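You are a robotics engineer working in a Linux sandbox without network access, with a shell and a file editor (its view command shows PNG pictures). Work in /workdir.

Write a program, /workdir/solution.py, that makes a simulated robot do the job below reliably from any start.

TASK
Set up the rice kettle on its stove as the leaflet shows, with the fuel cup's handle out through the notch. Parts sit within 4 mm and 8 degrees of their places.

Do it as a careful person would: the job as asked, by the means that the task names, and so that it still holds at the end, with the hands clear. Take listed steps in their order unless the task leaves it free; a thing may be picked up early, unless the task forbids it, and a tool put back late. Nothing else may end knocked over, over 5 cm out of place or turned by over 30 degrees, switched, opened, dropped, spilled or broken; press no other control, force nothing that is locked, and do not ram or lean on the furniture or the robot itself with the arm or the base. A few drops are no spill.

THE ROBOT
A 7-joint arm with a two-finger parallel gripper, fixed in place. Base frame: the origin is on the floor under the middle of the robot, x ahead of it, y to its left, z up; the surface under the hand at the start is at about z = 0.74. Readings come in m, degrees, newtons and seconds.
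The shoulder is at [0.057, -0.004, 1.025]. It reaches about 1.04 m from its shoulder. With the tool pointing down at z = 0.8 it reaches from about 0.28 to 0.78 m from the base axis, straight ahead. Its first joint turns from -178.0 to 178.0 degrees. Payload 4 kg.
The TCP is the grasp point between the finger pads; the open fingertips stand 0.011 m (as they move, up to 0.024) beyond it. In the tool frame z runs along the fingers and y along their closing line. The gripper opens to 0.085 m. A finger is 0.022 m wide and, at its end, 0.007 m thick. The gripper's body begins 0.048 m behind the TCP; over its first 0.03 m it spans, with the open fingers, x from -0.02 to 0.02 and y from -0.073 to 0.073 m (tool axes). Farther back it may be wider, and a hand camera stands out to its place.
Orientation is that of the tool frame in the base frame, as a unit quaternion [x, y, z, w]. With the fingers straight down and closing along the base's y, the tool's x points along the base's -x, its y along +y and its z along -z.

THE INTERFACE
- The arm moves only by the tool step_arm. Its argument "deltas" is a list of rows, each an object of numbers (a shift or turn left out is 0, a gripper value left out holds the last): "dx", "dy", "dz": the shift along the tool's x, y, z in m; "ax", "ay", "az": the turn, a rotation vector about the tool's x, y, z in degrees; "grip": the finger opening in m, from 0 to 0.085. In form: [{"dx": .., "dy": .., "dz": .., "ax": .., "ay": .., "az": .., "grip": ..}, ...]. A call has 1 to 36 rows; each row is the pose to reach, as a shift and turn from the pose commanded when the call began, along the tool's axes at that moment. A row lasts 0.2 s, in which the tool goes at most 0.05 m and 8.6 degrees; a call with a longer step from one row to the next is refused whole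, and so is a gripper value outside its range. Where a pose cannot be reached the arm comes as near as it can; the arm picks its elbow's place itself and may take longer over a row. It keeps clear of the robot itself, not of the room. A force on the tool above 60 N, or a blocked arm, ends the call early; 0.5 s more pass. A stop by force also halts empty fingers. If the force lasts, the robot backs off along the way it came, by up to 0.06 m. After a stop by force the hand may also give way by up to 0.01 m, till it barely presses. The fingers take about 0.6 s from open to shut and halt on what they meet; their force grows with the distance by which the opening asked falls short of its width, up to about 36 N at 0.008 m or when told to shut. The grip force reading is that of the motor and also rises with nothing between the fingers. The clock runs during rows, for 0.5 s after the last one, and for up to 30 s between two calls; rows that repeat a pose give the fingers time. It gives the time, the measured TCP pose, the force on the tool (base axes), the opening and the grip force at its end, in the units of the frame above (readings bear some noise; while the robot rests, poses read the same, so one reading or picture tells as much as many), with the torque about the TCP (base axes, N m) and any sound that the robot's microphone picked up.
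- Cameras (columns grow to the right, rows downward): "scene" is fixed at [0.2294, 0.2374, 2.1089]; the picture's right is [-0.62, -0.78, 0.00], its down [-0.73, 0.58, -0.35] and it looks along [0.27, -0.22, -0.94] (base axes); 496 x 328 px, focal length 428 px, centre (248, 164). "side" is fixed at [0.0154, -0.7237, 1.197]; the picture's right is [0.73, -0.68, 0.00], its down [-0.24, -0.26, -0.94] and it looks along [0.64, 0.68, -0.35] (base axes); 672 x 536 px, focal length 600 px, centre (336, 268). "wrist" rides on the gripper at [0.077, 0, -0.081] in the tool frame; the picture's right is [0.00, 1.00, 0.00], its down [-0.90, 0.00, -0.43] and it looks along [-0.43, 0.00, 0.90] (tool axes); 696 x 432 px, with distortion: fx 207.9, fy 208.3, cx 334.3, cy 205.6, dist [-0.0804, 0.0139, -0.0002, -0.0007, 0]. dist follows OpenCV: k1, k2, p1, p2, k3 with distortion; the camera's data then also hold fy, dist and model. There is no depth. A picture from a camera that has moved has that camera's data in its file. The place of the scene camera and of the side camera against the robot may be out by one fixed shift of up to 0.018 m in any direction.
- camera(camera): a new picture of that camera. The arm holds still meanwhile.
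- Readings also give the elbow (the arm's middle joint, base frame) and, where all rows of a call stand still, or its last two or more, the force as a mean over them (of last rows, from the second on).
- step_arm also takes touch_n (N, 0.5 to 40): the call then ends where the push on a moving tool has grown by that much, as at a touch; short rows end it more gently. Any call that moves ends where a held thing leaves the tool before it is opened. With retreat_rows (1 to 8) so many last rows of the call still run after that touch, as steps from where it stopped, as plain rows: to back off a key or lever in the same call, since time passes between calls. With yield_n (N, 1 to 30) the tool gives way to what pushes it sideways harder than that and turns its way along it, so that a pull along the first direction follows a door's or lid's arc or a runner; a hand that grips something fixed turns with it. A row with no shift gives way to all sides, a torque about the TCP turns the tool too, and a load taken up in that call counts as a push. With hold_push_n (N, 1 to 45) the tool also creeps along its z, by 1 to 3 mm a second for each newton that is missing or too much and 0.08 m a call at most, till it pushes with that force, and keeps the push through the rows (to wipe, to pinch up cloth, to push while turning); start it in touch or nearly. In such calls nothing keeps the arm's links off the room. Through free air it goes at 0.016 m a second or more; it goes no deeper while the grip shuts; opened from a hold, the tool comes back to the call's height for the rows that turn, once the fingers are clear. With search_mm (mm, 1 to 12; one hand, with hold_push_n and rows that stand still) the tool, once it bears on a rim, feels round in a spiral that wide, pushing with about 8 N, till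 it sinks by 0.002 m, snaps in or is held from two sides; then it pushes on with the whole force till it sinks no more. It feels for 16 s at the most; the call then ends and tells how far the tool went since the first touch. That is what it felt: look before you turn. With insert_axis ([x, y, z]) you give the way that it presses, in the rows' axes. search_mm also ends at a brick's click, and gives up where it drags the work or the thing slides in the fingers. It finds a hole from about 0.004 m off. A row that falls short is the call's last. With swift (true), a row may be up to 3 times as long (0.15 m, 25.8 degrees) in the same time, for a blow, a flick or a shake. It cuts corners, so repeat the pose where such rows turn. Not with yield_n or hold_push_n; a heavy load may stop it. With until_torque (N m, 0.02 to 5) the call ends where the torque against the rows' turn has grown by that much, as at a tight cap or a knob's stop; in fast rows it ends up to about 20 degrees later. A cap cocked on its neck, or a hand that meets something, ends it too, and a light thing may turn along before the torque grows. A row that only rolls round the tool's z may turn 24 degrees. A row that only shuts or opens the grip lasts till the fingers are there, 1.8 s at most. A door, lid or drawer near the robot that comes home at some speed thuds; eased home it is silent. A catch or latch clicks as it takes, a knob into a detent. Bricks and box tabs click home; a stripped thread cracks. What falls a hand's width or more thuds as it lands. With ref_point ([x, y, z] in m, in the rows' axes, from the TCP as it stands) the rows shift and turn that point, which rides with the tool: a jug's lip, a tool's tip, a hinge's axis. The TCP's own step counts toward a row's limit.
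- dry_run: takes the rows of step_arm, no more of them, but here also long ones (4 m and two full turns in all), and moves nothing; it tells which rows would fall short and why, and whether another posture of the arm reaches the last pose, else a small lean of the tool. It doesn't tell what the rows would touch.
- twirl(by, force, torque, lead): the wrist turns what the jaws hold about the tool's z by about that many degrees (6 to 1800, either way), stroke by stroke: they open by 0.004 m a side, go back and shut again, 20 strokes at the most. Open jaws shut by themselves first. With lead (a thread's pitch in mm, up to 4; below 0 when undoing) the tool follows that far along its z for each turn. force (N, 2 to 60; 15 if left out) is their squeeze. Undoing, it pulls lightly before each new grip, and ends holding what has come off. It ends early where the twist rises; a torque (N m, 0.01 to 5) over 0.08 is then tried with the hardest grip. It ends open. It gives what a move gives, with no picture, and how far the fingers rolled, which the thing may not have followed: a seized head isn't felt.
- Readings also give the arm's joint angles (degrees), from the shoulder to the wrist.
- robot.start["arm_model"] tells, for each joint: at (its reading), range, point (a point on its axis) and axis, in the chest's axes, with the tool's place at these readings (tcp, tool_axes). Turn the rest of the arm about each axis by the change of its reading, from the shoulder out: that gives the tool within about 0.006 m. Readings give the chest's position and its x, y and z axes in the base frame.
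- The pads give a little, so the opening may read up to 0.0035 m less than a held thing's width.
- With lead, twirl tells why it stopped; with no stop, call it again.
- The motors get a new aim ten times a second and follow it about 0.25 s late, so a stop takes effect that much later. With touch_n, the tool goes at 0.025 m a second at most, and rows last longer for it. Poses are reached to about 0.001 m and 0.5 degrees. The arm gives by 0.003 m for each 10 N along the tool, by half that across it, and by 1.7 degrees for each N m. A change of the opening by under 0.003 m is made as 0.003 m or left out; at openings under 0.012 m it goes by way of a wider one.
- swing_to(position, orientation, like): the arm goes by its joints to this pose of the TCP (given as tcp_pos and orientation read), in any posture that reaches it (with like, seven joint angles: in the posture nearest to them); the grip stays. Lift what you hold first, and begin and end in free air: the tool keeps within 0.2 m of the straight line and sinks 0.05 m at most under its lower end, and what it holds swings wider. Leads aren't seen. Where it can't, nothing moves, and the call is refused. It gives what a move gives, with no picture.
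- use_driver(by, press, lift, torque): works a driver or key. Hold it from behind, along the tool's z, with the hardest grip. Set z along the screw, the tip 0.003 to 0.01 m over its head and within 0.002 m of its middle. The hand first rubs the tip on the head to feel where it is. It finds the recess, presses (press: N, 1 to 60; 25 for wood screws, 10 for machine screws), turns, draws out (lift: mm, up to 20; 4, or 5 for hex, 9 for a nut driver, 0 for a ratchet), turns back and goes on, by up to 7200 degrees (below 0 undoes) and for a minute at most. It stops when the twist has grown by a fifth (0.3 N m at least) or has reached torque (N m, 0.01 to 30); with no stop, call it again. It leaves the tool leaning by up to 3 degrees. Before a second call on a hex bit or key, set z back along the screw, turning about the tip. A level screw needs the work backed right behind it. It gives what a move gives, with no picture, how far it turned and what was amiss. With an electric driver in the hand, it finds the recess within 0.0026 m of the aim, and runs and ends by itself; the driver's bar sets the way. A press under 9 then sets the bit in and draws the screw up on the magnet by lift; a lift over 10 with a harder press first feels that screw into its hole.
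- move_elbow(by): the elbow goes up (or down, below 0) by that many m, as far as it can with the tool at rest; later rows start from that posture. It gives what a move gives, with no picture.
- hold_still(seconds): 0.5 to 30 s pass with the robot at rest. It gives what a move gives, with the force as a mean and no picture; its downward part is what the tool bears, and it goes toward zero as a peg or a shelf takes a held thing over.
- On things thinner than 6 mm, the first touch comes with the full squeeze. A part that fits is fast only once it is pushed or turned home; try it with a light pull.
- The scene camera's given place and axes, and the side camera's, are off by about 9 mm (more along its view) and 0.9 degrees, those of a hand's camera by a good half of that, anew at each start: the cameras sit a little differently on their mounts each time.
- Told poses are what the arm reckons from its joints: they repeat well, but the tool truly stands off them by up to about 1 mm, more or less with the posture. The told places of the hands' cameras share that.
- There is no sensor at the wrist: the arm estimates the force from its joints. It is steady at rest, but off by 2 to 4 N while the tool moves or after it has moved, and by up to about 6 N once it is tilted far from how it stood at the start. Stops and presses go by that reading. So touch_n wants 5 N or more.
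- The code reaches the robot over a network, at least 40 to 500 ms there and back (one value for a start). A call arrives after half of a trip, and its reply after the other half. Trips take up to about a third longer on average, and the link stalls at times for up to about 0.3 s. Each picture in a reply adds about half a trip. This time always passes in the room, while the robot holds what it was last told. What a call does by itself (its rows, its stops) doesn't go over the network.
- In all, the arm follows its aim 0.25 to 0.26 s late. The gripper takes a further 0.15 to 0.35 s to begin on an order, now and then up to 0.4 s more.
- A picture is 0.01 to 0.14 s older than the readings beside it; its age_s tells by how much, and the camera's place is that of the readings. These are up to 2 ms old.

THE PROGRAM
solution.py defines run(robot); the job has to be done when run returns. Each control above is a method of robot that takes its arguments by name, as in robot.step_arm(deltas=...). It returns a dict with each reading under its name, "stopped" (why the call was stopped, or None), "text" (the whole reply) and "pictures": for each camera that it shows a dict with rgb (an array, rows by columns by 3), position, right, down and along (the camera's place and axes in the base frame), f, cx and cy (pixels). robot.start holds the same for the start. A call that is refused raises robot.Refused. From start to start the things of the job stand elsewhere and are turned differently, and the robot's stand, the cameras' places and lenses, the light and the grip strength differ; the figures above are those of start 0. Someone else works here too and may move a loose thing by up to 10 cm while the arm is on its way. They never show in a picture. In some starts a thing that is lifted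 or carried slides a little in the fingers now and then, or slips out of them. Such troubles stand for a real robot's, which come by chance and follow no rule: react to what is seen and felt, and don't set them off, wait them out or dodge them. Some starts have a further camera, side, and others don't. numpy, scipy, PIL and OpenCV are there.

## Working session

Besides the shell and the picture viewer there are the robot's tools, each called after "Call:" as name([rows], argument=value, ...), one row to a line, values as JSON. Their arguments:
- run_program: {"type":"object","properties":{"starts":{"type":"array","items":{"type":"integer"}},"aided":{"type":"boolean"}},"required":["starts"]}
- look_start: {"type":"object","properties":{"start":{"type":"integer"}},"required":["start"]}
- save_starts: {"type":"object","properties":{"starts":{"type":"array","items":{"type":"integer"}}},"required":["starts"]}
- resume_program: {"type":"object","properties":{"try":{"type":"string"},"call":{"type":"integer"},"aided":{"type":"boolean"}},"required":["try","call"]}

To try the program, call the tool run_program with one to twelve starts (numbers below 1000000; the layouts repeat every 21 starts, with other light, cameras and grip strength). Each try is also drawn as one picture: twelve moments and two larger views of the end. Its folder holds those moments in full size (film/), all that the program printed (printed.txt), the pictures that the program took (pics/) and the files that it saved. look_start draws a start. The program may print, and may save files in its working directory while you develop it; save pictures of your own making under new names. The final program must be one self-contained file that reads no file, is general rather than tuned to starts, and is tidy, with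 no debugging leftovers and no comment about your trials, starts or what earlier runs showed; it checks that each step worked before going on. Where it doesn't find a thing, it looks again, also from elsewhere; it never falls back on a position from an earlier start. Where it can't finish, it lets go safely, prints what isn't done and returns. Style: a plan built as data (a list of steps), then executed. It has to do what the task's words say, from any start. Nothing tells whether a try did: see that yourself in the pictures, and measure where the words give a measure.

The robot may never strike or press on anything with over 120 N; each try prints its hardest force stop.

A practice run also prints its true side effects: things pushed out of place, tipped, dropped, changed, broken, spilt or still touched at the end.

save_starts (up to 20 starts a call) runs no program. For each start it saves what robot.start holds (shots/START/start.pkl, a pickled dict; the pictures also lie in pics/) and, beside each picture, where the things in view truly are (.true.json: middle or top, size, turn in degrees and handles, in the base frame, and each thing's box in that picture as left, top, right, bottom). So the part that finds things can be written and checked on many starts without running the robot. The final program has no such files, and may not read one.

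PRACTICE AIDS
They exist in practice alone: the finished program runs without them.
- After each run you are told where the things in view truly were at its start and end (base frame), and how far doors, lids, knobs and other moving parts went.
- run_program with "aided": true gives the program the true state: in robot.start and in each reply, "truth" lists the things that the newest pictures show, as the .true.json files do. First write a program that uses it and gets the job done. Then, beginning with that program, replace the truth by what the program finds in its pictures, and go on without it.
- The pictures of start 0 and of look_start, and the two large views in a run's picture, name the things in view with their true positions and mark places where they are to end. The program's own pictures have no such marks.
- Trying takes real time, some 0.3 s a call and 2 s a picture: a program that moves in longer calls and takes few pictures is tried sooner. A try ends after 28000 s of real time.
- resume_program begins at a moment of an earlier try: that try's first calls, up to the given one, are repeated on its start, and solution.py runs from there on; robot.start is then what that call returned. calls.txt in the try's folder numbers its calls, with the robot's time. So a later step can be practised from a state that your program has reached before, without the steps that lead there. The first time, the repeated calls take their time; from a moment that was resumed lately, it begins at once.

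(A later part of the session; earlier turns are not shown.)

```bash
cd /workdir && sed -n 520,1050p solution.py
```

```text
    swings = np.arange(-15, 16, 1.5) if part is CUP else np.arange(-4, 5, 2)
    slides = np.arange(-0.002, 0.0221, 0.001)
    poses = [pads @ Pose(R=rot((0, swing, 0))) @ pads.inverse @ expected for swing in swings]
    handicap = np.abs(swings)[:, None] / 100 + np.abs(slides) * 8
    slid = best_overlay([view], part, poses, -slides[:, None] * UP, {}, handicap)
    second = fit([view], part, slid, {}, IN_HAND, pads)
    return second if second.quality > first.quality + 0.05 else first


def find_seated(views, part, seated, scene):
    """Looks for a part near its seated pose; it counts as hung up on one side only where that fits clearly better."""
    level = fit(views, part, best_upright(views, part, seated, scene, 0.00625), scene, AT_REST / 3)
    poses = tilted(seated, np.zeros(3), (3.5, 7, 11))
    poses = [pose + np.sin(np.radians(pose.tilt)) * part.radius * UP for pose in poses]
    guesses = [level.pose, best_overlay(views, part, poses, grid(0.006, 0.0015), scene)]
    askew = max((fit(views, part, guess, scene, UNSETTLED) for guess in guesses), key=lambda seen: seen.quality)
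    return askew if askew.quality > level.quality + 0.07 else level


def likely_places(view, part, foot, count=4):
    """Where on a level at height `foot` the part's rims and colours show best."""
    ticks = np.arange(-33, 34) * CELL
    across, along = np.meshgrid(ticks, ticks)
    radii, angles = np.hypot(along, across), 2 * np.arctan2(across, along)

    def gather(image, band, factor=1.0):
        return cv2.filter2D(image.astype(np.float32), -1, (band * factor / band.sum()).astype(np.float32))

    rims, colours = [], []
    for radius, z in part.rims:
        pixels = view.project(TABLE_GRID + (foot + z) * UP)
        flat = view.sample(view.rgb, pixels)
        gx, gy = np.gradient(flat / (flat.mean(2, keepdims=True) + 60) ** 0.5, axis=(0, 1))
        cos, sin, size = (gx * gx - gy * gy).sum(2), 2 * (gx * gy).sum(2), np.sqrt((gx * gx + gy * gy).sum(2))
        gain = view.sample(view.free, pixels) / (size + 0.5) / (size + 1e-6)
        band = np.exp(-0.5 * ((radii - radius) / CELL * 1.5) ** 2)
        rims.append(gather(cos * gain, band, np.cos(angles)) + gather(sin * gain, band, np.sin(angles)))
    for colour, inner, outer, z in part.faces:
        pixels = view.project(TABLE_GRID + (foot + z) * UP)
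        likeness = view.likeness(colour, pixels) * view.sample(view.free, pixels)
        colours.append(gather(likeness, (radii >= inner) & (radii <= outer)))
    score = np.maximum(np.mean(rims, axis=0), 0) * np.mean(colours, axis=0)
    peaks = np.argwhere((score == cv2.dilate(score, np.ones((9, 9)))) & (score > 0.04))
    peaks = peaks[np.argsort(-score[tuple(peaks.T)])]
    return [TABLE_GRID[tuple(peak)] + foot * UP for peak in peaks[:count]]


def find_fallen(views, part, around, scene):
    """Sightings of a part that has fallen from `around` and may lie on other parts, level or leaning."""
    places = [place for foot in np.arange(TABLE_Z, around[2] + 0.005, 0.008)
              for place in likely_places(views[1], part, foot, 3) if norm((place - around)[:2]) < 0.13]
    shifts = grid(0.002, 0.002)
    places.sort(key=lambda place: -sum(overlay(view, part, Pose(place), shifts, scene) for view in views).max())
    for place in places[:5]:
        pose, pivot = best_upright(views, part, Pose(place), scene, 0.0025), part.rims[0][1] * UP
        poses = [pose] + tilted(pose, pivot, (6, 12, 18, 24, 30), range(0, 360, 30))
        pose = best_overlay(views, part, poses, grid(0.002, 0.002, (-0.004, 0.0, 0.004)), scene)
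        for _ in range(2):
            pose = fit(views, part, pose, scene, FALLEN).pose
        if clearance(pose(part.skin), scene) > -0.004 and pose(part.skin)[:, 2].min() > TABLE_Z - 0.004:
            yield judge(views, part, pose, scene)


def bluest(views, places, scene):
    """The place that shows most blue in the pictures in which it is not hidden, or None."""
    seen = np.array([view.sees(places, scene) for view in views])
    blue = np.array([view.sample(cv2.GaussianBlur(view.blue, (0, 0), 6), view.project(places)) for view in views])
    votes = np.where(seen, blue - 0.25, 0).sum(0)
    return places[votes.argmax()] if votes.max() > 0.3 else None


@lru_cache(maxsize=None)
def blue_skin():
    """Evenly spaced points and their normals on the fuel block, but for its foil band."""
    face = grid(0.018, 0.003)[norm(grid(0.018, 0.003)) < 0.0179]
    side = np.vstack([circle(0.018, z)[:, :3] for z in np.arange(0.0132, 0.03, 0.003)])
    normals = np.vstack([0 * face - UP, 0 * face + UP, side * [1, 1, 0] / 0.018])
    return np.vstack([face, face + 0.03 * UP, side]), normals


def blue_overlay(view, pose, shifts, scene):
    """How much blue the fuel block's blue faces cover, less what else they cover, for each of the shifts."""
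    points, normals = pose(blue_skin()[0]), blue_skin()[1] @ pose.R.T
    rays = view.camera.p - points
    sizes = (rays * normals).sum(1) / norm(rays)
    seen = (sizes > 0) & view.sees(points, scene)
    return (2 * view.sample(view.blue, view.project(points[seen] + shifts[:, None])) - 1) @ sizes[seen]


def find_tumbled(views, middle, scene):
    """The pose of the fuel block near `middle`, whichever way up it lies; on the table, if that fits."""
    def scores(pose, shifts=np.zeros((1, 3))):
        return sum(blue_overlay(view, pose, shifts, scene) + 2 * overlay(view, FUEL, pose, shifts, scene)
                   for view in views)

    def ranked(poses, shifts):
        table = np.array([scores(pose, shifts) for pose in poses])
        return [poses[row] + shifts[table[row].argmax()] for row in np.argsort(-table.max(1))]

    start, cube = Pose(middle - FUEL_MIDDLE), grid(2, 1, range(-2, 3))
    ends = tilted(start, FUEL_MIDDLE, (0, 180), [0])
    poses = ranked(ends + tilted(start, FUEL_MIDDLE, range(30, 180, 30), range(0, 360, 30)), 0.005 * cube)
    poses = ranked(poses[:30], 0.002 * cube)[:6]
    for angle, step in ((15, 0.0015), (8, 0.001), (4, 0.0005)):
        poses = [ranked([pose] + tilted(pose, FUEL_MIDDLE, [angle]), step * cube)[0] for pose in poses]
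    loose = fit(views, FUEL, ranked(poses, 0.0005 * cube)[0], scene, FALLEN / 2).pose

    poses = [on_table(FUEL, pose) for pose in ends + tilted(start, FUEL_MIDDLE, [90], range(0, 360, 6))]
    pose = ranked(ranked(poses, grid(0.012, 0.003))[:20], grid(0.003, 0.00075))[0]
    resting = fit(views, FUEL, pose, scene, AT_REST / 3, Pose(pose(FUEL_MIDDLE))).pose
    return resting if clearance(resting(FUEL.skin), scene) > -0.003 and scores(resting) > 0.8 * scores(loose) else loose


def find_leaflet(view):
    """The middle of the leaflet's lower edge, with x pointing to the front, and how clearly it shows."""
    yaws, along = np.arange(150, 210, 0.5), np.linspace(-0.2, 0.2, 21)
    pixels = view.project(TABLE_GRID + TABLE_Z * UP)
    paper, table = (cv2.blur(view.likeness(colour, pixels) * view.sample(view.free, pixels), (3, 3))
                    for colour in ("paper", "table"))
    edge = np.roll(paper, -2, 0) * np.roll(table, 3, 0)
    middles = TABLE_GRID[:, ::4].reshape(-1, 3)
    middles = middles[(middles[:, 0] > 0.7) & (np.abs(middles[:, 1]) < 0.35)]
    scores = []
    for yaw in yaws:
        cells = (middles[:, None] + along[:, None] * heading(yaw + 90) - TABLE_GRID[0, 0]) / CELL
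        scores.append(view.sample(edge.astype(np.float32), cells[..., 1::-1]).mean(1))
    yaw, middle = np.unravel_index(np.argmax(scores), (len(yaws), len(middles)))
    return np.max(scores), Pose.upright(middles[middle] + TABLE_Z * UP, yaws[yaw])


def calibrate(views, mount, slab):
    """Corrects the camera's mount until the slab stands at one place in all the views; returns that place."""
    def apply(step):
        corrected = Pose.of_step(step[:6])
        mount.p, mount.R = corrected.p, corrected.R
        return slab + step[6:]

    def misses(step):
        pose = apply(step)
        return np.concatenate([match.misses(pose) for match in matches])

    step, spread = np.zeros(9), np.r_[MOUNT, 0.01, 0.01, 0.0005]
    starts = [find_near(view, SLAB, slab, {}, 0.02).pose for view in views]
    for reach in (3, 2, 1.5, 1.5):
        matches = [view.match(SLAB, pose, {}, reach) for view, pose in zip(views, starts)]
        weights = np.concatenate([match.weights for match in matches])
        for tolerance in (10 * reach, reach / 3) if not step.any() else (reach / 3,):
            step = solve(misses, weights, step, spread, tolerance)
        starts = [apply(step)] * len(views)
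    return starts[0]


# ------------------------------------------------------------------------------------------ the arm

BASE_AXIS = np.array([0.06, 0.0, 0.0])
SHOULDER = np.array([0.06, 0.0, 1.025])
WRIST = np.array([0.0, 0.0, -0.31])  # the wrist's centre in the tool frame
NEAREST, FARTHEST = 0.265, 0.722     # of the wrist from the shoulder
FINGERS_DOWN = np.diag([-1.0, 1.0, -1.0])


class Setback(Exception):
    """A step did not go as planned."""


def hand_pose(p, yaw, lean=(0.0, 0.0, 0.0)):
    """Fingers down and the camera looking along `yaw`, then leaned by a level rotation vector."""
    return Pose(p, rot(lean) @ rot(yaw * UP) @ FINGERS_DOWN)


def yaw_and_lean(hand):
    axis = np.cross(-UP, hand.R[:, 2])
    lean = axis / max(norm(axis), 1e-9) * np.degrees(np.arctan2(norm(axis), -hand.R[2, 2]))
    return Pose(R=rot(-lean) @ hand.R @ FINGERS_DOWN).yaw, lean


def azimuth(p):
    return bearing(p - BASE_AXIS)


def roll(hand):
    """About the angle at which the last joint stands for this pose; its range ends near 180 either way."""
    return wrap(yaw_and_lean(hand)[0] - azimuth(hand(WRIST)) - 180)


def in_reach(hand):
    return NEAREST <= norm(hand(WRIST) - SHOULDER) <= FARTHEST


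def into_reach(hand):
    """The pose, shifted level toward or away from the base until the arm reaches it."""
    wrist = hand(WRIST) - SHOULDER
    level = norm(wrist[:2])
    wanted = np.clip(level, NEAREST, np.sqrt(FARTHEST ** 2 - wrist[2] ** 2))
    return hand + heading(bearing(wrist)) * (wanted - level)


def at_height(pose, z):
    return pose + (z - pose.p[2]) * UP


def between(start, goal, count):
    """Evenly spaced poses on the short way from start to goal, the goal last."""
    turn = rotvec(goal.R @ start.R.T)
    return [Pose(start.p + share * (goal.p - start.p), rot(share * turn) @ start.R)
            for share in np.arange(1, count + 1) / count]


def separation(first, second):
    """The distance and the angle between two poses."""
    return norm(first.p - second.p), norm(rotvec(first.R.T @ second.R))


class Arm:
    def __init__(self, robot):
        self.robot, self.state, self.mount = robot, robot.start, Pose()
        self.aim = self.pose  # an estimate of the commanded pose, from which rows are counted

    @property
    def pose(self):
        return Pose(self.state["tcp_pos"], Rotation.from_quat(self.state["orientation"]).as_matrix())

    @property
    def opening(self):
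        return self.state["width"]

    @property
    def flipped(self):
        """Whether the shoulder or the wrist is turned about, so that a joint is near the end of its range."""
        joints = self.state["joint angles"]
        return abs(joints[0] - azimuth(self.pose(WRIST))) > 90 or abs(wrap(joints[6] - roll(self.pose))) > 100

    def call(self, control, **arguments):
        try:
            return getattr(self.robot, control)(**arguments)
        except self.robot.Refused as refusal:
            raise Setback(f"the robot refused a call ({refusal})") from refusal

    def look(self):
        return View(self.call("camera", camera="wrist")["pictures"]["wrist"], self.pose, self.opening, self.mount)

    def path(self, start, goal, pace=0.04, turn=8.0):
        """Eased poses from start to goal that turn the way the last joint's range allows."""
        (yaw0, lean0), (yaw1, lean1) = yaw_and_lean(start), yaw_and_lean(goal)
        now = self.state["joint angles"][6]
        swing = roll(goal) - now - wrap(roll(start) - now) + azimuth(goal(WRIST)) - azimuth(start(WRIST))
        swing += wrap(yaw1 - yaw0 - swing)
        count = 3 + int(max(norm(goal.p - start.p) / pace, (abs(swing) + norm(lean1 - lean0)) / turn))
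        shares = np.cumsum([min(1.0, 0.4 * (row + 1), 0.4 * (count - row)) for row in range(count)])
        return [hand_pose(start.p + share * (goal.p - start.p), yaw0 + share * swing, lean0 + share * (lean1 - lean0))
                for share in shares / shares[-1]]

    def follow(self, poses, opening=None, **options):
        """Runs through the poses; False where the arm was stopped on the way."""
        steps = [self.aim]
        for pose in poses:
            shift, turn = separation(steps[-1], pose)
            steps += between(steps[-1], pose, 1 + int(max(shift / 0.046, turn / 8.2)))
        for first in range(1, len(steps), 35):
            batch, rows, start = steps[first:first + 35], [], self.aim
            for step in (start.inverse @ pose for pose in batch):
                row = dict(zip(("dx", "dy", "dz", "ax", "ay", "az"), map(float, np.r_[step.p, rotvec(step.R)])))
                rows.append(row if opening is None else {**row, "grip": float(opening)})
            self.state = self.call("step_arm", deltas=rows + rows[-1:], **options)
            self.aim = self.pose if self.state["stopped"] else batch[-1]
            if self.state["stopped"]:
                return False
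        fine = separation(self.aim, self.pose)[0] < 0.002 and separation(steps[0], self.pose)[0] < 0.03
        self.aim = between(self.aim, self.pose, 2)[0] if fine else self.pose
        return True

    def move(self, poses, opening=None):
        if not self.follow(poses, opening):
            raise Setback(f"the arm was stopped: {self.state['stopped']}")
        shift, turn = separation(self.pose, poses[-1])
        if shift > 0.005 or turn > 2.5:
            raise Setback("the arm did not reach its pose")

    def feel_toward(self, goal, pace, force):
        """Goes straight for the goal until the tool meets something; True if it did."""
        return not self.follow(between(self.aim, goal, 1 + int(norm(goal.p - self.aim.p) / pace)), touch_n=force)

    def grip(self, opening):
        self.state = self.call("step_arm", deltas=[{"grip": float(np.clip(opening, 0.0, 0.085))}])

    def raise_elbow(self):
        if abs(self.state["joint angles"][2]) > 20:
            self.state = self.call("move_elbow", by=0.4)
            self.aim = self.pose

    def swing(self, hand):
        """Goes by the joints to the pose, in the posture with the elbow up and the shoulder and wrist straight."""
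        orientation = Rotation.from_matrix(hand.R).as_quat().tolist()
        posture = [float(azimuth(hand(WRIST))), 20.0, 0.0, 80.0, 0.0, 80.0, float(roll(hand))]
        self.state = self.call("swing_to", position=hand.p.tolist(), orientation=orientation, like=posture)
        self.aim = self.pose


# ------------------------------------------------------------------------------------------ grips

@dataclass
class Grip:
    """A way to take a part, in the part's frame."""
    hand: Pose
    width: float
    opening: float
    back: np.ndarray  # from there to where the fingers are clear of the part
    canted: bool = False


@dataclass
class Pinch:
    """A place to grip a part, in the part's frame."""
    point: np.ndarray  # between the fingertips
    yaw: float
    width: float
    room: float = 0.022   # by how much the jaws open beyond the width
    floor: float = 0.003  # no corner of a finger goes lower

    def grip(self, part, lean=0.0, cant=0.0, room=None):
        """The grip with the hand leaned about the closing line and canted about the line across it."""
        opening = self.width + (room or self.room)
        R = hand_pose(self.point, self.yaw).R @ rot((0, lean, 0)) @ rot((cant, 0, 0))
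        corner = 0.011 * abs(R[2, 0]) + (opening / 2 + 0.007) * abs(R[2, 1])
        tips = np.r_[self.point[:2], max(self.point[2], self.floor + corner)] + R[:, 2] * [1, 1, 0] * 0.006
        back = (part.height - self.point[2] + 0.012) * UP
        return Grip(Pose(tips - R[:, 2] * fingertip(self.width), R), self.width, opening, back, bool(cant))


def round_pinches(radius, z, width, angles=range(0, 360, 15), sides=(90, -90), **more):
    return [Pinch(radius * heading(angle) + z * UP, angle + side, width, **more) for angle in angles for side in sides]


# Grips with which a part can be set in its place.
PINCHES = {
    STOVE: round_pinches(0.0535, 0.05, 0.009, range(45, 316, 15)),
    CUP: [Pinch(np.array([0.0775, 0, 0.009]), 0, 0.014)],
    FUEL: round_pinches(0, 0.0225, 0.036, sides=[0]),
    RING: round_pinches(0.0528, 0.005, 0.017),
    KETTLE: round_pinches(0.044, 0.044, 0.005, floor=0.036),
    STEAMER: round_pinches(0, 0.012, 0.016, sides=[0], floor=0.006),
    LID: round_pinches(0, 0.022, 0.048, (90, 270), [0], floor=0.021),
}

# Further grips that only serve to shift a part on the table.
SHIFTING_PINCHES = {
    CUP: [Pinch(np.array([0.0775, 0, 0.009]), 180, 0.014)]
    + round_pinches(0, 0.006, 0.048, [a + b for a in (0, 180) for b in range(-45, 46, 15)], [0], room=0.018),
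    FUEL: round_pinches(0, 0.008, 0.036, sides=[0]),
    LID: round_pinches(0.018, 0.022, 0.012, (0, 180), room=0.012, floor=0.0205),
}


@lru_cache(maxsize=None)
def shifting_grips(part):
    """(handicap, grip) pairs that lift an upright part; the lid can also be straddled with a canted hand."""
    leans = [0, 10, -10, 17, -17, 24, -24, 30, -30, 36, -36]
    cants = [0, 8, -8, 16, -16, 22, -22] if part is LID else [0]
    return [(abs(lean) / 10 + abs(cant) / 3, pinch.grip(part, lean, cant))
            for lean, cant, pinch in product(leans, cants, SHIFTING_PINCHES.get(part, []) + PINCHES[part])
            if not (cant and pinch.width > 0.02)]


LEANS = range(-40, 51)  # about the closing line, at which the hand still clears the table


def resting_attitude(grasp):
    """How a fuel block with this pose in the hand is best set down: on its foot, else its side, else its top."""
    leans = np.array(sorted(LEANS, key=abs))
    attitudes = FINGERS_DOWN @ rot(leans[:, None] * [0, 1, 0]) @ grasp.R
    tilts = np.degrees(np.arccos(np.clip(attitudes[:, 2, 2], -1, 1)))
    return attitudes[np.argmin(tilts / 90 + np.abs(wrap(tilts, 90)) / 12 + np.abs(leans) / 200)]


def righting_grips(pose):
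    """(handicap, grip) pairs for the fuel block at any pose; the nearer upright one can set it down, the better."""
    axis, options = pose.R[:, 2], []
    across = [heading(yaw) - (heading(yaw) @ axis) * axis for yaw in range(0, 360, 15)]
    lines = [(line / norm(line), 0.036) for line in across if norm(line) > 0.95] + [(axis, 0.03), (-axis, 0.03)]
    for (closing, width), lean in product(lines, LEANS[::10]):
        if abs(closing[2]) > 0.27:
            continue
        back = (UP - closing[2] * closing) / np.sqrt(1 - closing[2] ** 2)
        R = np.c_[np.cross(back, closing), closing, -back] @ rot((0, lean, 0))
        rest = Pose(R=resting_attitude(Pose(R=R.T @ pose.R)))
        for high, aside, room in product((0.0, 0.006, 0.0125), (0.0, 0.008, -0.008), (0.022, 0.008)):
            tips = pose(FUEL_MIDDLE + high * np.sign(axis[2]) * UP * (width > 0.03)) + R @ (aside, 0, 0.005)
            hand = pose.inverse @ Pose(tips - R[:, 2] * fingertip(width), R)
            if rest(hand(hand_points(width)))[:, 2].min() > rest(FUEL.skin)[:, 2].min() + 0.0025:
                handicap = rest.tilt / 15 + abs(lean) / 30 + 60 * (high + abs(aside)) + 30 * (0.022 - room)
                options.append((handicap, Grip(hand, width, width + room, 0.04 * back @ pose.R)))
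    return options


@lru_cache(maxsize=None)
def hand_skin(millimetres):
    return np.vstack([box.skin(0.012) for box in finger_boxes(millimetres / 1000) + WRIST_BOXES])


def hand_points(opening):
    return hand_skin(round(opening * 1000))


def headroom(points, scene, margin):
    """How far the points have to be raised to pass over all the parts of the scene."""
    rise = [TABLE_Z + margin - points[:, 2].min()]
    for part, pose in scene.items():
        skin = pose(part.skin)
        low, high = skin.min(0), skin.max(0)
        over = norm(points[:, :2] - (low + high)[:2] / 2) < norm(skin[:, :2] - (low + high)[:2] / 2).max() + margin
        if over.any():
            rise.append(high[2] + margin - points[over, 2].min())
    return max(rise)


# ------------------------------------------------------------------------------------------ the job

@dataclass
class Step:
    """Set `part` on `base`."""
    part: Part
    base: Part
    level: float  # of its foot above the slab's foot
    hover: float  # how far above that it is lined up
    play: float   # how far it may be set off the base's axis, toward the slab's

    @property
    def rise(self):
        """The way above the seat that the hand has to go straight up and down."""
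        return max(self.hover + 0.01, 0.04)


PLAN = [
    Step(STOVE, SLAB, level=0.012, hover=0.02, play=0.0),
    Step(CUP, STOVE, level=0.02, hover=0.085, play=0.0005),
    Step(FUEL, CUP, level=0.028, hover=0.028, play=0.001),
    Step(RING, STOVE, level=0.084, hover=0.021, play=0.0),
    Step(KETTLE, RING, level=0.072, hover=0.043, play=0.002),
    Step(STEAMER, KETTLE, level=0.106, hover=0.051, play=0.0006),
    Step(LID, KETTLE, level=0.138, hover=0.019, play=0.0006),
]

# The leaning leaflet and the goods behind it, in the frame of the leaflet's lower edge.
BACKDROP = [Box((-0.3, -0.4 * z), (-0.22, 0.22), (0, z + 0.04)) for z in np.arange(0, 0.25, 0.04)]
BACKDROP += [Box((-0.3, -0.07), (-0.8, 0.8), (0, 0.22))]

SURVEY = [(0.5, -0.36), (0.5, -0.1), (0.52, 0.16), (0.48, 0.44)]
SURVEY_Z = 1.06
LOOK_HEIGHT = 0.07
CARRY_HEIGHT = 0.025
MOST_ACTIONS = 70
MOST_REPEATS = 5  # of one and the same setback


@dataclass
class Held:
    part: Part
    pose: Pose  # in the tool frame
    width: float


class Job:
    def __init__(self, robot):
        self.arm = Arm(robot)
        self.scene = {}      # the pose of each part that has been found and is not in the hand
        self.stack = []      # the parts that have been seen in their places
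        self.doubt = False   # whether something may have changed on the slab since it was last inspected
        self.fallen = None   # a part that has slipped, and may lie any way
        self.leaflet = None
        self.held = None

    # -------------------------------------------------------------------------------------- looking

    def detect(self, views, part):
        """The best sighting of an upright part on the table, or None."""
        others, best = without(self.scene, part), (0.0, None)
        for view in views:
            for place in likely_places(view, part, TABLE_Z):
                if self.is_open_table(place, part.radius, others):
                    seen = find_near(view, part, Pose(place), others, 0.005)
                    seen.quality *= colour_match(view, part, seen.pose, others)
                    rank = seen.quality * min(seen.shown, 0.5) / (0.3 + norm(place - view.camera.p))
                    if seen.sure and rank > best[0]:
                        best = rank, seen
        return best[1]

    def follow_moved(self, view):
        """Follows the loose parts that the picture shows to have been moved; True if there are any."""
        in_hand = {self.held.part: view.hand @ self.held.pose} if self.held else {}
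        moved = False
        for part, pose in without(self.scene, self.fallen).items():
            if self.piled(part) or pose.tilt > 1 or norm(pose.p - view.camera.p) > 0.45:
                continue
            scene = {**self.scene, **in_hand}
            there = judge([view], part, best_overlay([view], part, [pose], grid(0.004, 0.001), scene), scene)
            found = self.detect([view], part) if there.shown > 0.25 and there.quality < 0.22 else None
            if found and found.quality > 0.45 and 0.004 < norm(found.pose.p - pose.p) < 0.12:
                self.scene[part], moved = found.pose, True
        return moved

    def look(self):
        view = self.arm.look()
        self.follow_moved(view)
        return view

    def is_open_table(self, place, radius, scene):
        apart = all(norm((pose.p - place)[:2]) > 0.75 * (part.radius + radius) for part, pose in scene.items())
        return apart and self.backdrop_gap(place[None]) > 0.5 * radius

    def backdrop_gap(self, points):
        if self.leaflet is None:
            return 1.0
        local = self.leaflet.inverse(points)
        return min(box.distance(local).min() for box in BACKDROP)

    def survey(self, shift=0.0):
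        """Pictures of the whole table from above."""
        hand = self.arm.pose
        stops = SURVEY if hand.p[1] < 0 else SURVEY[::-1]
        yaw = 90 if (roll(hand) < 0) != bool(shift) else 270
        views = []
        for x, y in stops:
            self.travel(into_reach(hand_pose((x + shift, y + shift, SURVEY_Z), yaw)), 0.085)
            views.append(self.arm.look())
        return views

    def take_stock(self):
        """Finds the leaflet and the slab, calibrates the camera on the slab, and finds the other parts."""
        for shift in (0.0, 0.06, -0.06):
            views = self.survey(shift)
            clearness, self.leaflet = max((find_leaflet(view) for view in views), key=lambda found: found[0])
```

```bash
cd /workdir && sed -n 1050,1570p solution.py
```

```text
            clearness, self.leaflet = max((find_leaflet(view) for view in views), key=lambda found: found[0])
            slab = self.detect(views, SLAB) if clearness > 0.15 else None
            if slab and self.calibrate_on(slab.pose):
                for part in PARTS[1:]:
                    self.note(part, self.detect(views, part))
                self.stack = [SLAB]
                return
        raise Setback("the leaflet or the slab was not found")

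    def calibrate_on(self, slab):
        views, out = [], azimuth(slab.p)
        stances = [(-120, 0.0, 0.17, 0), (-40, 0.1, 0.2, 12), (40, -0.1, 0.2, 20), (120, 0.0, 0.17, 0)]
        for turn, aside, height, lean in stances[::1 if roll(self.arm.pose) < 0 else -1]:
            place = slab.p + aside * heading(out + 90) - 0.003 * lean * heading(out) + height * UP
            self.travel(into_reach(hand_pose(place, out + 180 + turn, lean * heading(out - 90))))
            views.append(self.arm.look())
        self.scene[SLAB] = calibrate(views, self.arm.mount, slab)
        return all(judge([view], SLAB, self.scene[SLAB], {}).sure for view in views)

    def note(self, part, sighting):
        if sighting:
            self.scene[part] = sighting.pose
        else:
            self.scene.pop(part, None)

    def search(self, part):
        """Looks the table over, from other places each time, until the part is found."""
        for shift in (0.0, 0.06, -0.06):
            views = self.survey(shift)
            self.scene = {other: pose for other, pose in without(self.scene, part).items() if self.piled(other)}
            for other in PARTS:
                if other not in self.scene:
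                    self.note(other, self.detect(views, other))
            if part in self.scene:
                return
        raise Setback(f"the {part.name} was not found")

    def piled(self, part):
        """Whether the part lies on the slab, in its place or not."""
        return part in self.scene and norm((self.scene[part].p - self.scene[SLAB].p)[:2]) < 0.03

    def look_down_on(self, place, top):
        """A picture with the camera straight over the place."""
        out = azimuth(place)
        hand = into_reach(hand_pose(np.r_[(place - 0.06 * heading(out))[:2], top + 0.09], out + 180))
        self.travel(into_reach(hand + max(0.0, headroom(hand(self.body(0.085)), self.scene, 0.015)) * UP), 0.085)
        return self.look()

    def look_across(self, place, top, offsets):
        """Pictures from points on a line across the place, the first on the side where the hand is."""
        aside = heading(azimuth(place) + 90)
        aside *= np.copysign(1, aside @ (self.arm.pose.p - place))
        return [self.look_down_on(place + offset * aside, top) for offset in offsets]

    def locate(self, part):
        """Measures a loose part from above, following it if it has been moved."""
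        for _ in range(5):
            if part not in self.scene:
                self.search(part)
            before = self.scene[part]
            view = self.look_down_on(before.p, before.p[2] + part.height)
            seen = find_near(view, part, before, self.scene)
            self.note(part, seen if seen.sure and seen.quality > 0.45 else self.detect([view], part))
            if part in self.scene and norm((self.scene[part].p - before.p)[:2]) < 0.015:
                return
        raise Setback(f"the {part.name} could not be measured")

    def trace(self, part):
        """Finds a part that has fallen, on the table or on other parts."""
        for _ in range(4):
            before, others = self.scene[part], without(self.scene, part)
            near = [pose.p[2] + other.height for other, pose in others.items() if norm((pose.p - before.p)[:2]) < 0.08]
            top = max(near + [TABLE_Z + part.height]) + 0.01
            views = self.look_across(before.p, top, (0.08, 0.0, -0.15))
            pose = self.sight_tumbled(views, before.p, top) if part is FUEL else self.sight_fallen(views, part)
            if pose is None:
                try:
                    self.search(part)
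                finally:
                    self.scene.setdefault(part, before)
                continue
            self.scene[part] = pose
            if norm((pose.p - before.p)[:2]) < 0.04:
                return
        raise Setback(f"the fallen {part.name} could not be measured")

    def sight_fallen(self, views, part):
        """A fallen part counts as leaning or as lying on others only where that fits clearly better."""
        others, flat = without(self.scene, part), self.detect(views, part)
        options = [(judge(views, part, flat.pose, others), 0.07)] if flat else []
        options += [(seen, 0.0) for seen in find_fallen(views, part, self.scene[part].p, others)]
        rated = [(seen.quality * colour_match(views[1], part, seen.pose, others) + bonus, seen.pose)
                 for seen, bonus in options if seen.sure]
        quality, pose = max(rated, key=lambda option: option[0], default=(0.0, None))
        return pose if quality > 0.42 else None

    def sight_tumbled(self, views, around, top):
        others, heights = without(self.scene, FUEL), np.arange(TABLE_Z + 0.015, top + 0.01, 0.005)
        middle = bluest(views, around * [1, 1, 0] + grid(0.14, 0.005, heights), others)
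        if middle is not None and self.backdrop_gap(middle[None]) > 0.005:
            return find_tumbled(views, middle, others)

    def refresh(self, view, part):
        """Measures a loose part afresh; False if it is not where it was."""
        guess = best_overlay([view], part, [self.scene[part]], grid(0.003, 0.001), self.scene)
        seen = fit([view], part, guess, self.scene, UNMOVED, Pose(guess.p))
        if seen.sure:
            self.scene[part] = seen.pose
        return seen.sure

    def refresh_stack(self, views, further):
        """Measures the stack afresh as one body, with `further` hiding some of it; False if it is not where it was."""
        group, scene = {part: self.scene[part] for part in self.stack}, {**self.scene, **further}
        if sum(view.sees(pose(part.points), scene, part).sum() for view in views for part, pose in group.items()) < 30:
            return True
        shifts = grid(0.004, 0.001)
        scores = sum(overlay(view, part, pose, shifts, scene) for view in views for part, pose in group.items())
        group = {part: pose + shifts[scores.argmax()] for part, pose in group.items()}
        group = fit_group(views, group, scene, UNMOVED, group[SLAB])
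        matches = [(pose, view.match(part, pose, {**scene, **group}, 1.5))
                   for view in views for part, pose in group.items()]
        if sum(match.support(pose) for pose, match in matches) < 0.3 * sum(len(match.points) for _, match in matches):
            return False
        self.move_pile(group[SLAB] @ self.scene[SLAB].inverse)
        return True

    def move_pile(self, motion):
        self.scene.update({part: motion @ pose for part, pose in self.scene.items() if self.piled(part)})

    def trace_stack(self):
        """Finds the stack again by its highest part, after it has been pushed aside."""
        part = max(self.stack, key=lambda part: self.scene[part].p[2] + part.height)
        before = self.scene[part]
        for aside in (0.0, 0.08, -0.08):
            view = self.look_down_on(before.p + (0, aside, 0), before.p[2] + part.height + 0.06)
            for place in likely_places(view, part, before.p[2]):
                seen = find_near(view, part, Pose(place, before.R), {}, 0.005)
                if seen.sure and norm(place - before.p) < 0.13:
                    turn = wrap(seen.pose.yaw - before.yaw, part.period) if part.period else 0.0
                    return self.move_pile(Pose.upright(seen.pose.p, turn) @ Pose(-before.p))
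        raise Setback("the stack was not found")

    def measure_held(self, view):
        """Measures the part in the hand, unless the fingers hide nearly all of it."""
        held = self.held
        seen = find_in_hand(view, held.part, view.hand @ held.pose)
        if seen.quality < 0.32:
            raise Setback(f"the {held.part.name} is not seen in the hand")
        if seen.sure and (seen.shown > 0.3 or not held.part.period):
            held.pose = view.hand.inverse @ seen.pose
        return seen

    def inspect(self):
        """Measures the parts on the slab from two places; up to the first that is out of place they are the stack."""
        place = self.scene[SLAB].p
        top = max(pose.p[2] + part.height for part, pose in self.scene.items() if self.piled(part))
        views = self.look_across(place, top, (0.08, 0.0))
        if not self.refresh_stack(views, {}):
            return self.trace_stack()
        pile = [step for step in PLAN if self.piled(step.part)]
        for step in pile:
            part, known = step.part, judge(views, step.part, self.scene[step.part], self.scene)
            seated = Pose.upright(np.r_[known.pose.p[:2], self.scene[SLAB].p[2] + step.level], known.pose.yaw)
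            seen = find_seated(views, part, seated, self.scene)
            new = step is pile[-1] and part not in self.stack
            if seen.sure and (new or seen.shown > 0.3) and seen.quality > known.quality + (-0.05 if new else 0.05):
                self.scene[part] = seen.pose
            elif new and not known.sure:
                self.fallen = part
                raise Setback(f"the {part.name} is not where it was left")
        self.stack, self.doubt = [SLAB] + [step.part for step in takewhile(self.sits, PLAN)], False

    def sits(self, step):
        part = step.part
        if not self.piled(part):
            return False
        pose, goal = self.scene[part], self.goal(step)
        middle = pose(part.height / 2 * UP)
        off = max(norm((middle - self.scene[base].p)[:2]) for base in (step.base, SLAB))
        turn = wrap(pose.yaw - goal.yaw, part.period) if part.period else 0.0
        return off < 0.003 and abs(pose.p[2] - goal.p[2]) < 0.0025 and pose.tilt < 3 and abs(turn) < 5

    # -------------------------------------------------------------------------------------- moving

    def body(self, opening=None):
        """Points on the hand and on what it holds, in the tool frame."""
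        points = hand_points(max(self.arm.opening, opening or 0.0))
        return np.vstack([points, self.held.pose(self.held.part.skin)]) if self.held else points

    def safe_height(self, hand, body):
        """The least height of the hand at which it passes over everything; a held part is kept low."""
        points = hand(body)
        if self.held:
            return hand.p[2] + headroom(points, self.scene, CARRY_HEIGHT)
        return hand.p[2] + max(headroom(points, self.scene, 0.015), TABLE_Z + 0.11 - points[:, 2].min())

    def mend_posture(self):
        arm = self.arm
        if arm.flipped:
            out = azimuth(arm.aim.p)
            hand = hand_pose(BASE_AXIS + 0.42 * heading(out) + (SURVEY_Z + 0.04) * UP, out + 180)
            arm.follow([into_reach(at_height(arm.aim, hand.p[2]))])
            arm.follow(arm.path(arm.aim, hand))
            arm.raise_elbow()
            arm.swing(hand)

    def travel(self, goal, opening=None):
        """Goes up, across and down to the goal, over the parts and clear of the leaflet."""
        arm, body, start = self.arm, self.body(opening), self.arm.aim
        pacing = dict(pace=0.03, turn=7.0) if self.held else {}
        poses = [start] + arm.path(start, goal, **pacing)
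        needs = np.array([self.safe_height(pose, body) for pose in poses])
        needs[[0, -1]] = np.maximum(needs[[0, -1]], [start.p[2], goal.p[2]])
        rows = np.arange(len(poses))
        heights = (needs - 0.02 * np.maximum(np.abs(rows[:, None] - rows) - 1, 0)).max(1)
        poses = [into_reach(at_height(pose, z)) for pose, z in zip(poses, heights)]
        for row in rows[1:-1]:
            for _ in range(min(row, len(poses) - 1 - row, 8)):
                if self.backdrop_gap(poses[row](body)) > 0.01:
                    break
                poses[row] += (-0.01, 0, 0)
        if heights[0] > start.p[2] + 0.002:
            poses[:1] = arm.path(start, poses[0], **pacing)
        self.follow(poses, opening)
        if not self.held:
            arm.raise_elbow()
        if norm(poses[-1].p - goal.p) > 0.001:
            self.go(goal, **pacing)

    def go(self, goal, opening=None, **pacing):
        self.follow(self.arm.path(self.arm.aim, goal, **pacing), opening)

    def follow(self, poses, opening):
        try:
            self.arm.move(poses, opening)
        finally:
            self.check_hold()

    def check_hold(self):
        held = self.held
        if held and self.arm.opening < held.width - 0.003:
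            self.scene[held.part], self.fallen, self.held = self.arm.pose @ held.pose, held.part, None
            self.doubt |= norm((self.scene[held.part].p - self.scene[SLAB].p)[:2]) < 0.16
            raise Setback(f"the {held.part.name} slipped out of the fingers")

    # -------------------------------------------------------------------------------------- planning

    def goal(self, step):
        slab, base = self.scene[SLAB].p, self.scene[step.base].p
        off = (base - slab) * [1, 1, 0]
        place = slab + off * max(0.0, 1 - step.play / (norm(off) + 1e-9)) + step.level * UP
        return Pose.upright(place, self.leaflet.yaw if step.part is STOVE else self.scene[STOVE].yaw)

    def seatings(self, step):
        """The poses that look the same as the goal; tipped toward the robot if the arm does not reach them level."""
        part, goal = step.part, self.goal(step)
        hands = [pinch.grip(part).hand for pinch in PINCHES[part]]
        for tip in (0.0, 2.5, 5.0):
            attitude = rot(tip * heading(azimuth(goal.p) - 90)) @ goal.R
            place = goal.p + part.radius * np.sin(np.radians(tip)) * UP
            poses = [Pose(place, attitude @ rot(turn * UP)) for turn in np.arange(0, 360, part.period or 15)]
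            if any(in_reach(pose @ hand + step.rise * UP) for pose, hand in product(poses, hands)):
                break
        return poses

    def cost(self, hand, opening, scene, rise, margin=0.003):
        """How awkward a pose of the hand is; infinite where it cannot be taken."""
        outward, sideways = np.abs(hand.R[:, 2] @ rot(azimuth(hand(WRIST)) * UP))[:2]
        within_joints = abs(roll(hand)) < 158 - 50 * sideways and outward < 0.62
        if not (within_joints and in_reach(hand) and in_reach(hand + rise * UP)):
            return np.inf
        points = hand(hand_points(opening))
        gap = min(clearance(points, scene), self.backdrop_gap(points))
        if gap < margin or points[:, 2].min() < TABLE_Z + 0.001:
            return np.inf
        stretch = norm(hand(WRIST) - SHOULDER)
        return (max(0.0, 0.025 - gap) * 200 + max(0.0, abs(roll(hand)) - 130) / 10
                + max(0.0, stretch - 0.66) * 20 + max(0.0, 0.32 + 0.2 * sideways - stretch) * 20)

    def plan_direct(self, step, pose):
        """The handiest grip that takes the part at `pose` and also sets it in its place, with its seating; or None."""
        part, best = step.part, (np.inf, None)
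        loose = without(self.scene, part, *self.stack)
        goals = self.seatings(step)
        for pinch in PINCHES[part]:
            grip = pinch.grip(part)
            hand = grip.hand
            taking = self.cost(pose @ hand, grip.opening, without(self.scene, part), LOOK_HEIGHT)
            if taking >= best[0]:
                continue
            for goal in sorted(goals, key=lambda g: abs(roll(g @ hand) - roll(pose @ hand))):
                cost = taking + abs(roll(goal @ hand) - roll(pose @ hand)) / 120
                if cost < best[0]:
                    cost += self.cost(goal @ hand, pinch.width + 0.01, loose, step.rise)
                    best = min(best, (cost, (grip, goal)), key=lambda option: option[0])
        return best[1]

    def handiest(self, part, pose, options):
        """Of (handicap, grip) pairs, the grip that takes the part at `pose` most easily, or None."""
        others, best = without(self.scene, part), (np.inf, None)
        for handicap, grip in sorted(options, key=lambda option: option[0]):
            cost, hand = handicap, pose @ grip.hand
            for opening in (grip.opening, grip.width):
                if cost < best[0]:
                    cost = max(cost, handicap + self.cost(hand, opening, others, LOOK_HEIGHT, margin=-0.001))
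            if cost < best[0] and part.distance(grip.hand(hand_points(grip.opening))).min() > 0.0005:
                best = cost, grip
        return best[1]

    def plan_shift(self, part):
        """The handiest grip, upright or leaning, that lifts the part where it is."""
        if part is self.fallen:
            options = righting_grips(self.scene[part])
        elif self.piled(part):
            options = [(abs(lean) / 5, pinch.grip(part, lean, room=0.012))
                       for lean, pinch in product((0, 10, -10), PINCHES[part])]
        else:
            options = shifting_grips(part)
        grip = self.handiest(part, self.scene[part], options)
        if grip is None:
            raise Setback(f"no grip reaches the {part.name}")
        return grip

    def free_spots(self, part, pose):
        """Clear poses on the table within easy reach for a part that is held at `pose`, the handiest first."""
        attitude = resting_attitude(self.held.pose) if part is self.fallen else rot(pose.yaw * UP)
        turns = range(-180, 180, 30) if part is self.fallen else (0, 45, -45, 90, -90) if part.period else (0,)
        nearest = 0.45 if part is self.fallen else 0.36
        level, spots = on_table(part, Pose(R=attitude)).p[2], []
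        for shift, turn in product(grid(0.36, 0.03), turns):
            spot = Pose(np.r_[(pose.p + shift)[:2], level], rot(turn * UP) @ attitude)
            if not (nearest < norm((spot.p - BASE_AXIS)[:2]) < 0.64 and spot.p[0] > 0.4 and abs(spot.p[1]) < 0.48):
                continue
            gap = clearance(spot(part.skin[::3]), self.scene)
            if gap > 0.025:
                way = np.vstack([Pose(p, spot.R)(part.skin[::3]) for p in np.linspace(pose.p, spot.p, 8)[2:]])
                effort = norm(shift) + 3 * headroom(way, self.scene, 0.008) + separation(pose, spot)[1] / 2000
                spots.append((effort + 3 * max(0.0, 0.06 - gap), spot))
        return [spot for _, spot in sorted(spots, key=lambda option: option[0])]

    # -------------------------------------------------------------------------------------- handling

    def reach_for(self, part, grip):
        """Brings the open fingers round the part."""
        arm = self.arm
        self.travel(self.scene[part] @ grip.hand + LOOK_HEIGHT * UP, grip.opening)
        view = arm.look()
        if self.follow_moved(view) or not self.refresh(view, part):
            raise Setback(f"the {part.name} or a part near it has been moved")
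        hand = self.scene[part] @ grip.hand
        self.go(self.scene[part] @ (grip.hand + grip.back), pace=0.02)
        if arm.feel_toward(hand, 0.005, 8.0) and arm.pose.p[2] > hand.p[2] + 0.003:
            raise Setback(f"the fingers met something on the way to the {part.name}")

    def pick(self, part, grip):
        """Takes the part and lifts it a little."""
        arm = self.arm
        self.reach_for(part, grip)
        arm.grip(0.0)
        if abs(arm.opening - grip.width) > 0.004:
            arm.grip(grip.opening)
            raise Setback(f"the fingers did not close on the {part.name}")
        self.held = Held(part, arm.pose.inverse @ self.scene.pop(part), min(arm.opening, grip.width))
        self.go(arm.aim + CARRY_HEIGHT * UP, pace=0.008)
        self.measure_held(self.look())

    def drag(self, step, grip):
        """Slides a part that is too far off for a square grip nearer, with the open fingers astride it."""
        part = step.part
        pose, others = self.scene[part], without(self.scene, part)
        ways = [length * heading(azimuth(pose.p) + 180 + turn)
                for length, turn in product(np.arange(0.03, 0.2, 0.02), (0, 20, -20))]
        ways = [way for way in ways
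                if all(clearance((pose + share * way)(part.skin), others) > 0.008 for share in (0.3, 0.6, 1.0))]
        if not ways:
            raise Setback(f"there is no room to slide the {part.name}")
        way = next((way for way in ways if self.plan_direct(step, pose + 0.8 * way)), ways[-1])
        self.reach_for(part, grip)
        self.go(self.arm.aim + way, pace=0.008)
        self.scene[part] += way
        self.go(self.arm.aim + -0.04 * self.arm.aim.R[:, 2], pace=0.012)

    def release(self):
        """Opens the jaws a little and draws them straight up."""
        arm, held = self.arm, self.held
        self.scene[held.part], self.held = arm.pose @ held.pose, None
        arm.grip(max(held.width + 0.008, 0.018))
        self.go(into_reach(arm.aim + 0.04 * UP), pace=0.012)
        self.go(into_reach(arm.aim + 0.04 * UP), max(held.width + 0.02, 0.05), pace=0.02)

    def set_down(self, fits=lambda spot: True):
        """Sets the held part on the nearest free spot of the table that fits."""
        arm, held = self.arm, self.held
        for spot in self.free_spots(held.part, arm.pose @ held.pose):
            hand = spot @ held.pose.inverse
            if self.cost(hand, held.width + 0.02, self.scene, 0.08) < 3 and fits(spot):
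                self.travel(hand + CARRY_HEIGHT * UP)
                arm.feel_toward(hand + -0.003 * UP, 0.002, 6.0)
                self.check_hold()
                self.release()
                self.scene[held.part] = spot
                return
        raise Setback(f"there is no room for the {held.part.name}")

    def seat(self, step, seating):
        """Lines the held part up over its place and lowers it until it sits at the right depth."""
        arm, held, part = self.arm, self.held, step.part
        offset = self.goal(step).inverse @ seating

        def placing():
            return self.goal(step) @ offset @ held.pose.inverse

        aside = 0.13 * heading(bearing((arm.pose @ held.pose).p - self.scene[SLAB].p))
        for leeway in (0.0035, 0.0035, 0.0035, 0.01):
            beside = placing() + aside + step.hover * UP
            self.travel(into_reach(at_height(beside, max(beside.p[2], self.safe_height(beside, self.body())))))
            before = self.measure_held(self.look())
            self.doubt = True
            self.travel(placing() + step.hover * UP)
            view = arm.look()
            seen = fit([view], part, view.hand @ held.pose, {}, IN_HAND / 4)
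            if seen.quality < 0.6 * before.quality:
                continue
            held.pose = view.hand.inverse @ seen.pose
            if not self.refresh_stack([view], {part: seen.pose}):
                raise Setback("the stack is not where it was")
            hand = placing()
            self.go(hand + (step.hover - 0.005) * UP, pace=0.004, turn=3.0)
            if not arm.feel_toward(hand + 0.009 * UP, 0.004, 7.0):
                arm.feel_toward(hand + -0.001 * UP, 0.0015, 7.0)
            self.check_hold()
            if arm.pose.p[2] < hand.p[2] + leeway:
                return
            self.go(hand + step.hover * UP, pace=0.01)
        raise Setback(f"the {part.name} did not sink into its place")

    def recover(self, part):
        """Finds a fallen part.  The fuel block is brought to the table and turned until it stands on its foot."""
        def helps(spot):
            grip = spot.tilt > 45 and self.handiest(part, spot, righting_grips(spot))
            return spot.tilt < 45 or grip and Pose(R=resting_attitude(grip.hand.inverse)).tilt < spot.tilt - 45

        self.trace(part)
        if part is FUEL and (self.scene[part].tilt > 1 or self.scene[part].p[2] > TABLE_Z + 0.001):
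            self.pick(part, self.plan_shift(part))
            self.set_down(helps)
        else:
            self.fallen = None

    def advance(self, step):
        """Takes the next action that brings the step's part toward its place."""
        part = step.part
        strays = [later.part for later in PLAN if self.piled(later.part) and later.part not in self.stack]
        if strays:
            self.doubt = True
            self.pick(strays[-1], self.plan_shift(strays[-1]))
            return self.set_down()
        self.locate(part)
        plan = self.plan_direct(step, self.scene[part])
        if plan is None:
            grip = self.plan_shift(part)
            if grip.canted:
                return self.drag(step, grip)
            self.pick(part, grip)
            return self.set_down(lambda spot: self.plan_direct(step, spot))
        grip, seating = plan
        self.pick(part, grip)
        self.seat(step, seating)
        self.release()

    def remaining(self, plan):
        return [step for step in plan if step.part not in self.stack]

    def carry_out(self, plan):
        """Works through the plan; after a setback it goes on from what it then sees."""
        setbacks = Counter()
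        for _ in range(MOST_ACTIONS):
            if not (self.remaining(plan) or self.doubt) or MOST_REPEATS in setbacks.values():
                return
            try:
                if self.held:
                    self.set_down()
                self.mend_posture()
                if not self.stack:
                    self.take_stock()
                elif self.fallen:
                    self.recover(self.fallen)
                elif self.doubt:
                    self.inspect()
                else:
                    self.advance(self.remaining(plan)[0])
            except Setback as setback:
                print(f"Setback: {setback}.")
                setbacks[str(setback)] += 1

    def withdraw(self):
        """Puts down what is still in the hand and takes the hand up, clear of everything."""
        arm = self.arm
        with suppress(Setback):
            if self.held:
                self.set_down()
        with suppress(Setback):
            if self.held:
                arm.feel_toward(at_height(arm.aim, TABLE_Z), 0.004, 6.0)
                self.release()
        with suppress(Setback):
            self.go(into_reach(at_height(arm.aim, max(arm.aim.p[2], SURVEY_Z))))


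def run(robot):
    job = Job(robot)
    try:
        job.carry_out(PLAN)
    finally:
        job.withdraw()
    undone = [step.part.name for step in job.remaining(PLAN)]
    if undone or job.doubt:
        print("Not finished. Not in place:", ", ".join(undone) or "none known, but the last check failed")
    else:
        print("The rice kettle is set up.")
```

```bash
cd /workdir/runs/043_start2155; ls; sed -n 25,75p calls.txt | cut -c1-260; cat printed.txt; cat ../045_start2155/printed.txt | cut -c1-400
```

```text
calls.txt
film
film.png
pics
printed.txt
solution.py
25 67.6 s step_arm
26 69.3 s step_arm
27 71.6 s step_arm
28 71.9 s camera
29 74.9 s step_arm
30 75.2 s camera
31 78.6 s step_arm
32 80.2 s step_arm
33 80.6 s camera
34 82.7 s step_arm
35 84.2 s step_arm
36 86.7 s step_arm
37 88.2 s step_arm
38 90.4 s step_arm
39 92.5 s step_arm
40 95.8 s step_arm
41 96.1 s camera
42 98.5 s step_arm
43 98.8 s camera
44 104.0 s step_arm
45 104.4 s camera
46 106.5 s step_arm
47 109.4 s step_arm
48 110.8 s step_arm
49 113.1 s step_arm
50 113.5 s camera
51 117.9 s step_arm
52 122.1 s step_arm
53 123.5 s step_arm
54 125.8 s step_arm
55 127.9 s step_arm
56 131.2 s step_arm
57 132.9 s step_arm
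58 133.2 s camera
59 135.9 s step_arm
60 137.6 s step_arm
61 138.0 s camera
62 141.3 s step_arm
63 141.7 s camera
64 147.2 s step_arm
65 147.5 s camera
66 149.7 s step_arm
67 152.5 s step_arm
68 154.2 s step_arm
69 156.4 s step_arm
70 156.8 s camera
71 159.4 s step_arm
72 159.7 s camera
73 162.7 s step_arm
74 164.3 s step_arm
75 164.7 s camera
The rice kettle is set up.
[0.5434, -0.0752, 0.8282] [0.966, 0.258, -0.003, -0.003] 0.018 [2.7, -0.5, 2.3] [0.01, 0.44, 0.36]
[([0.516, -0.029, 0.792], -83.0, 0)]
```

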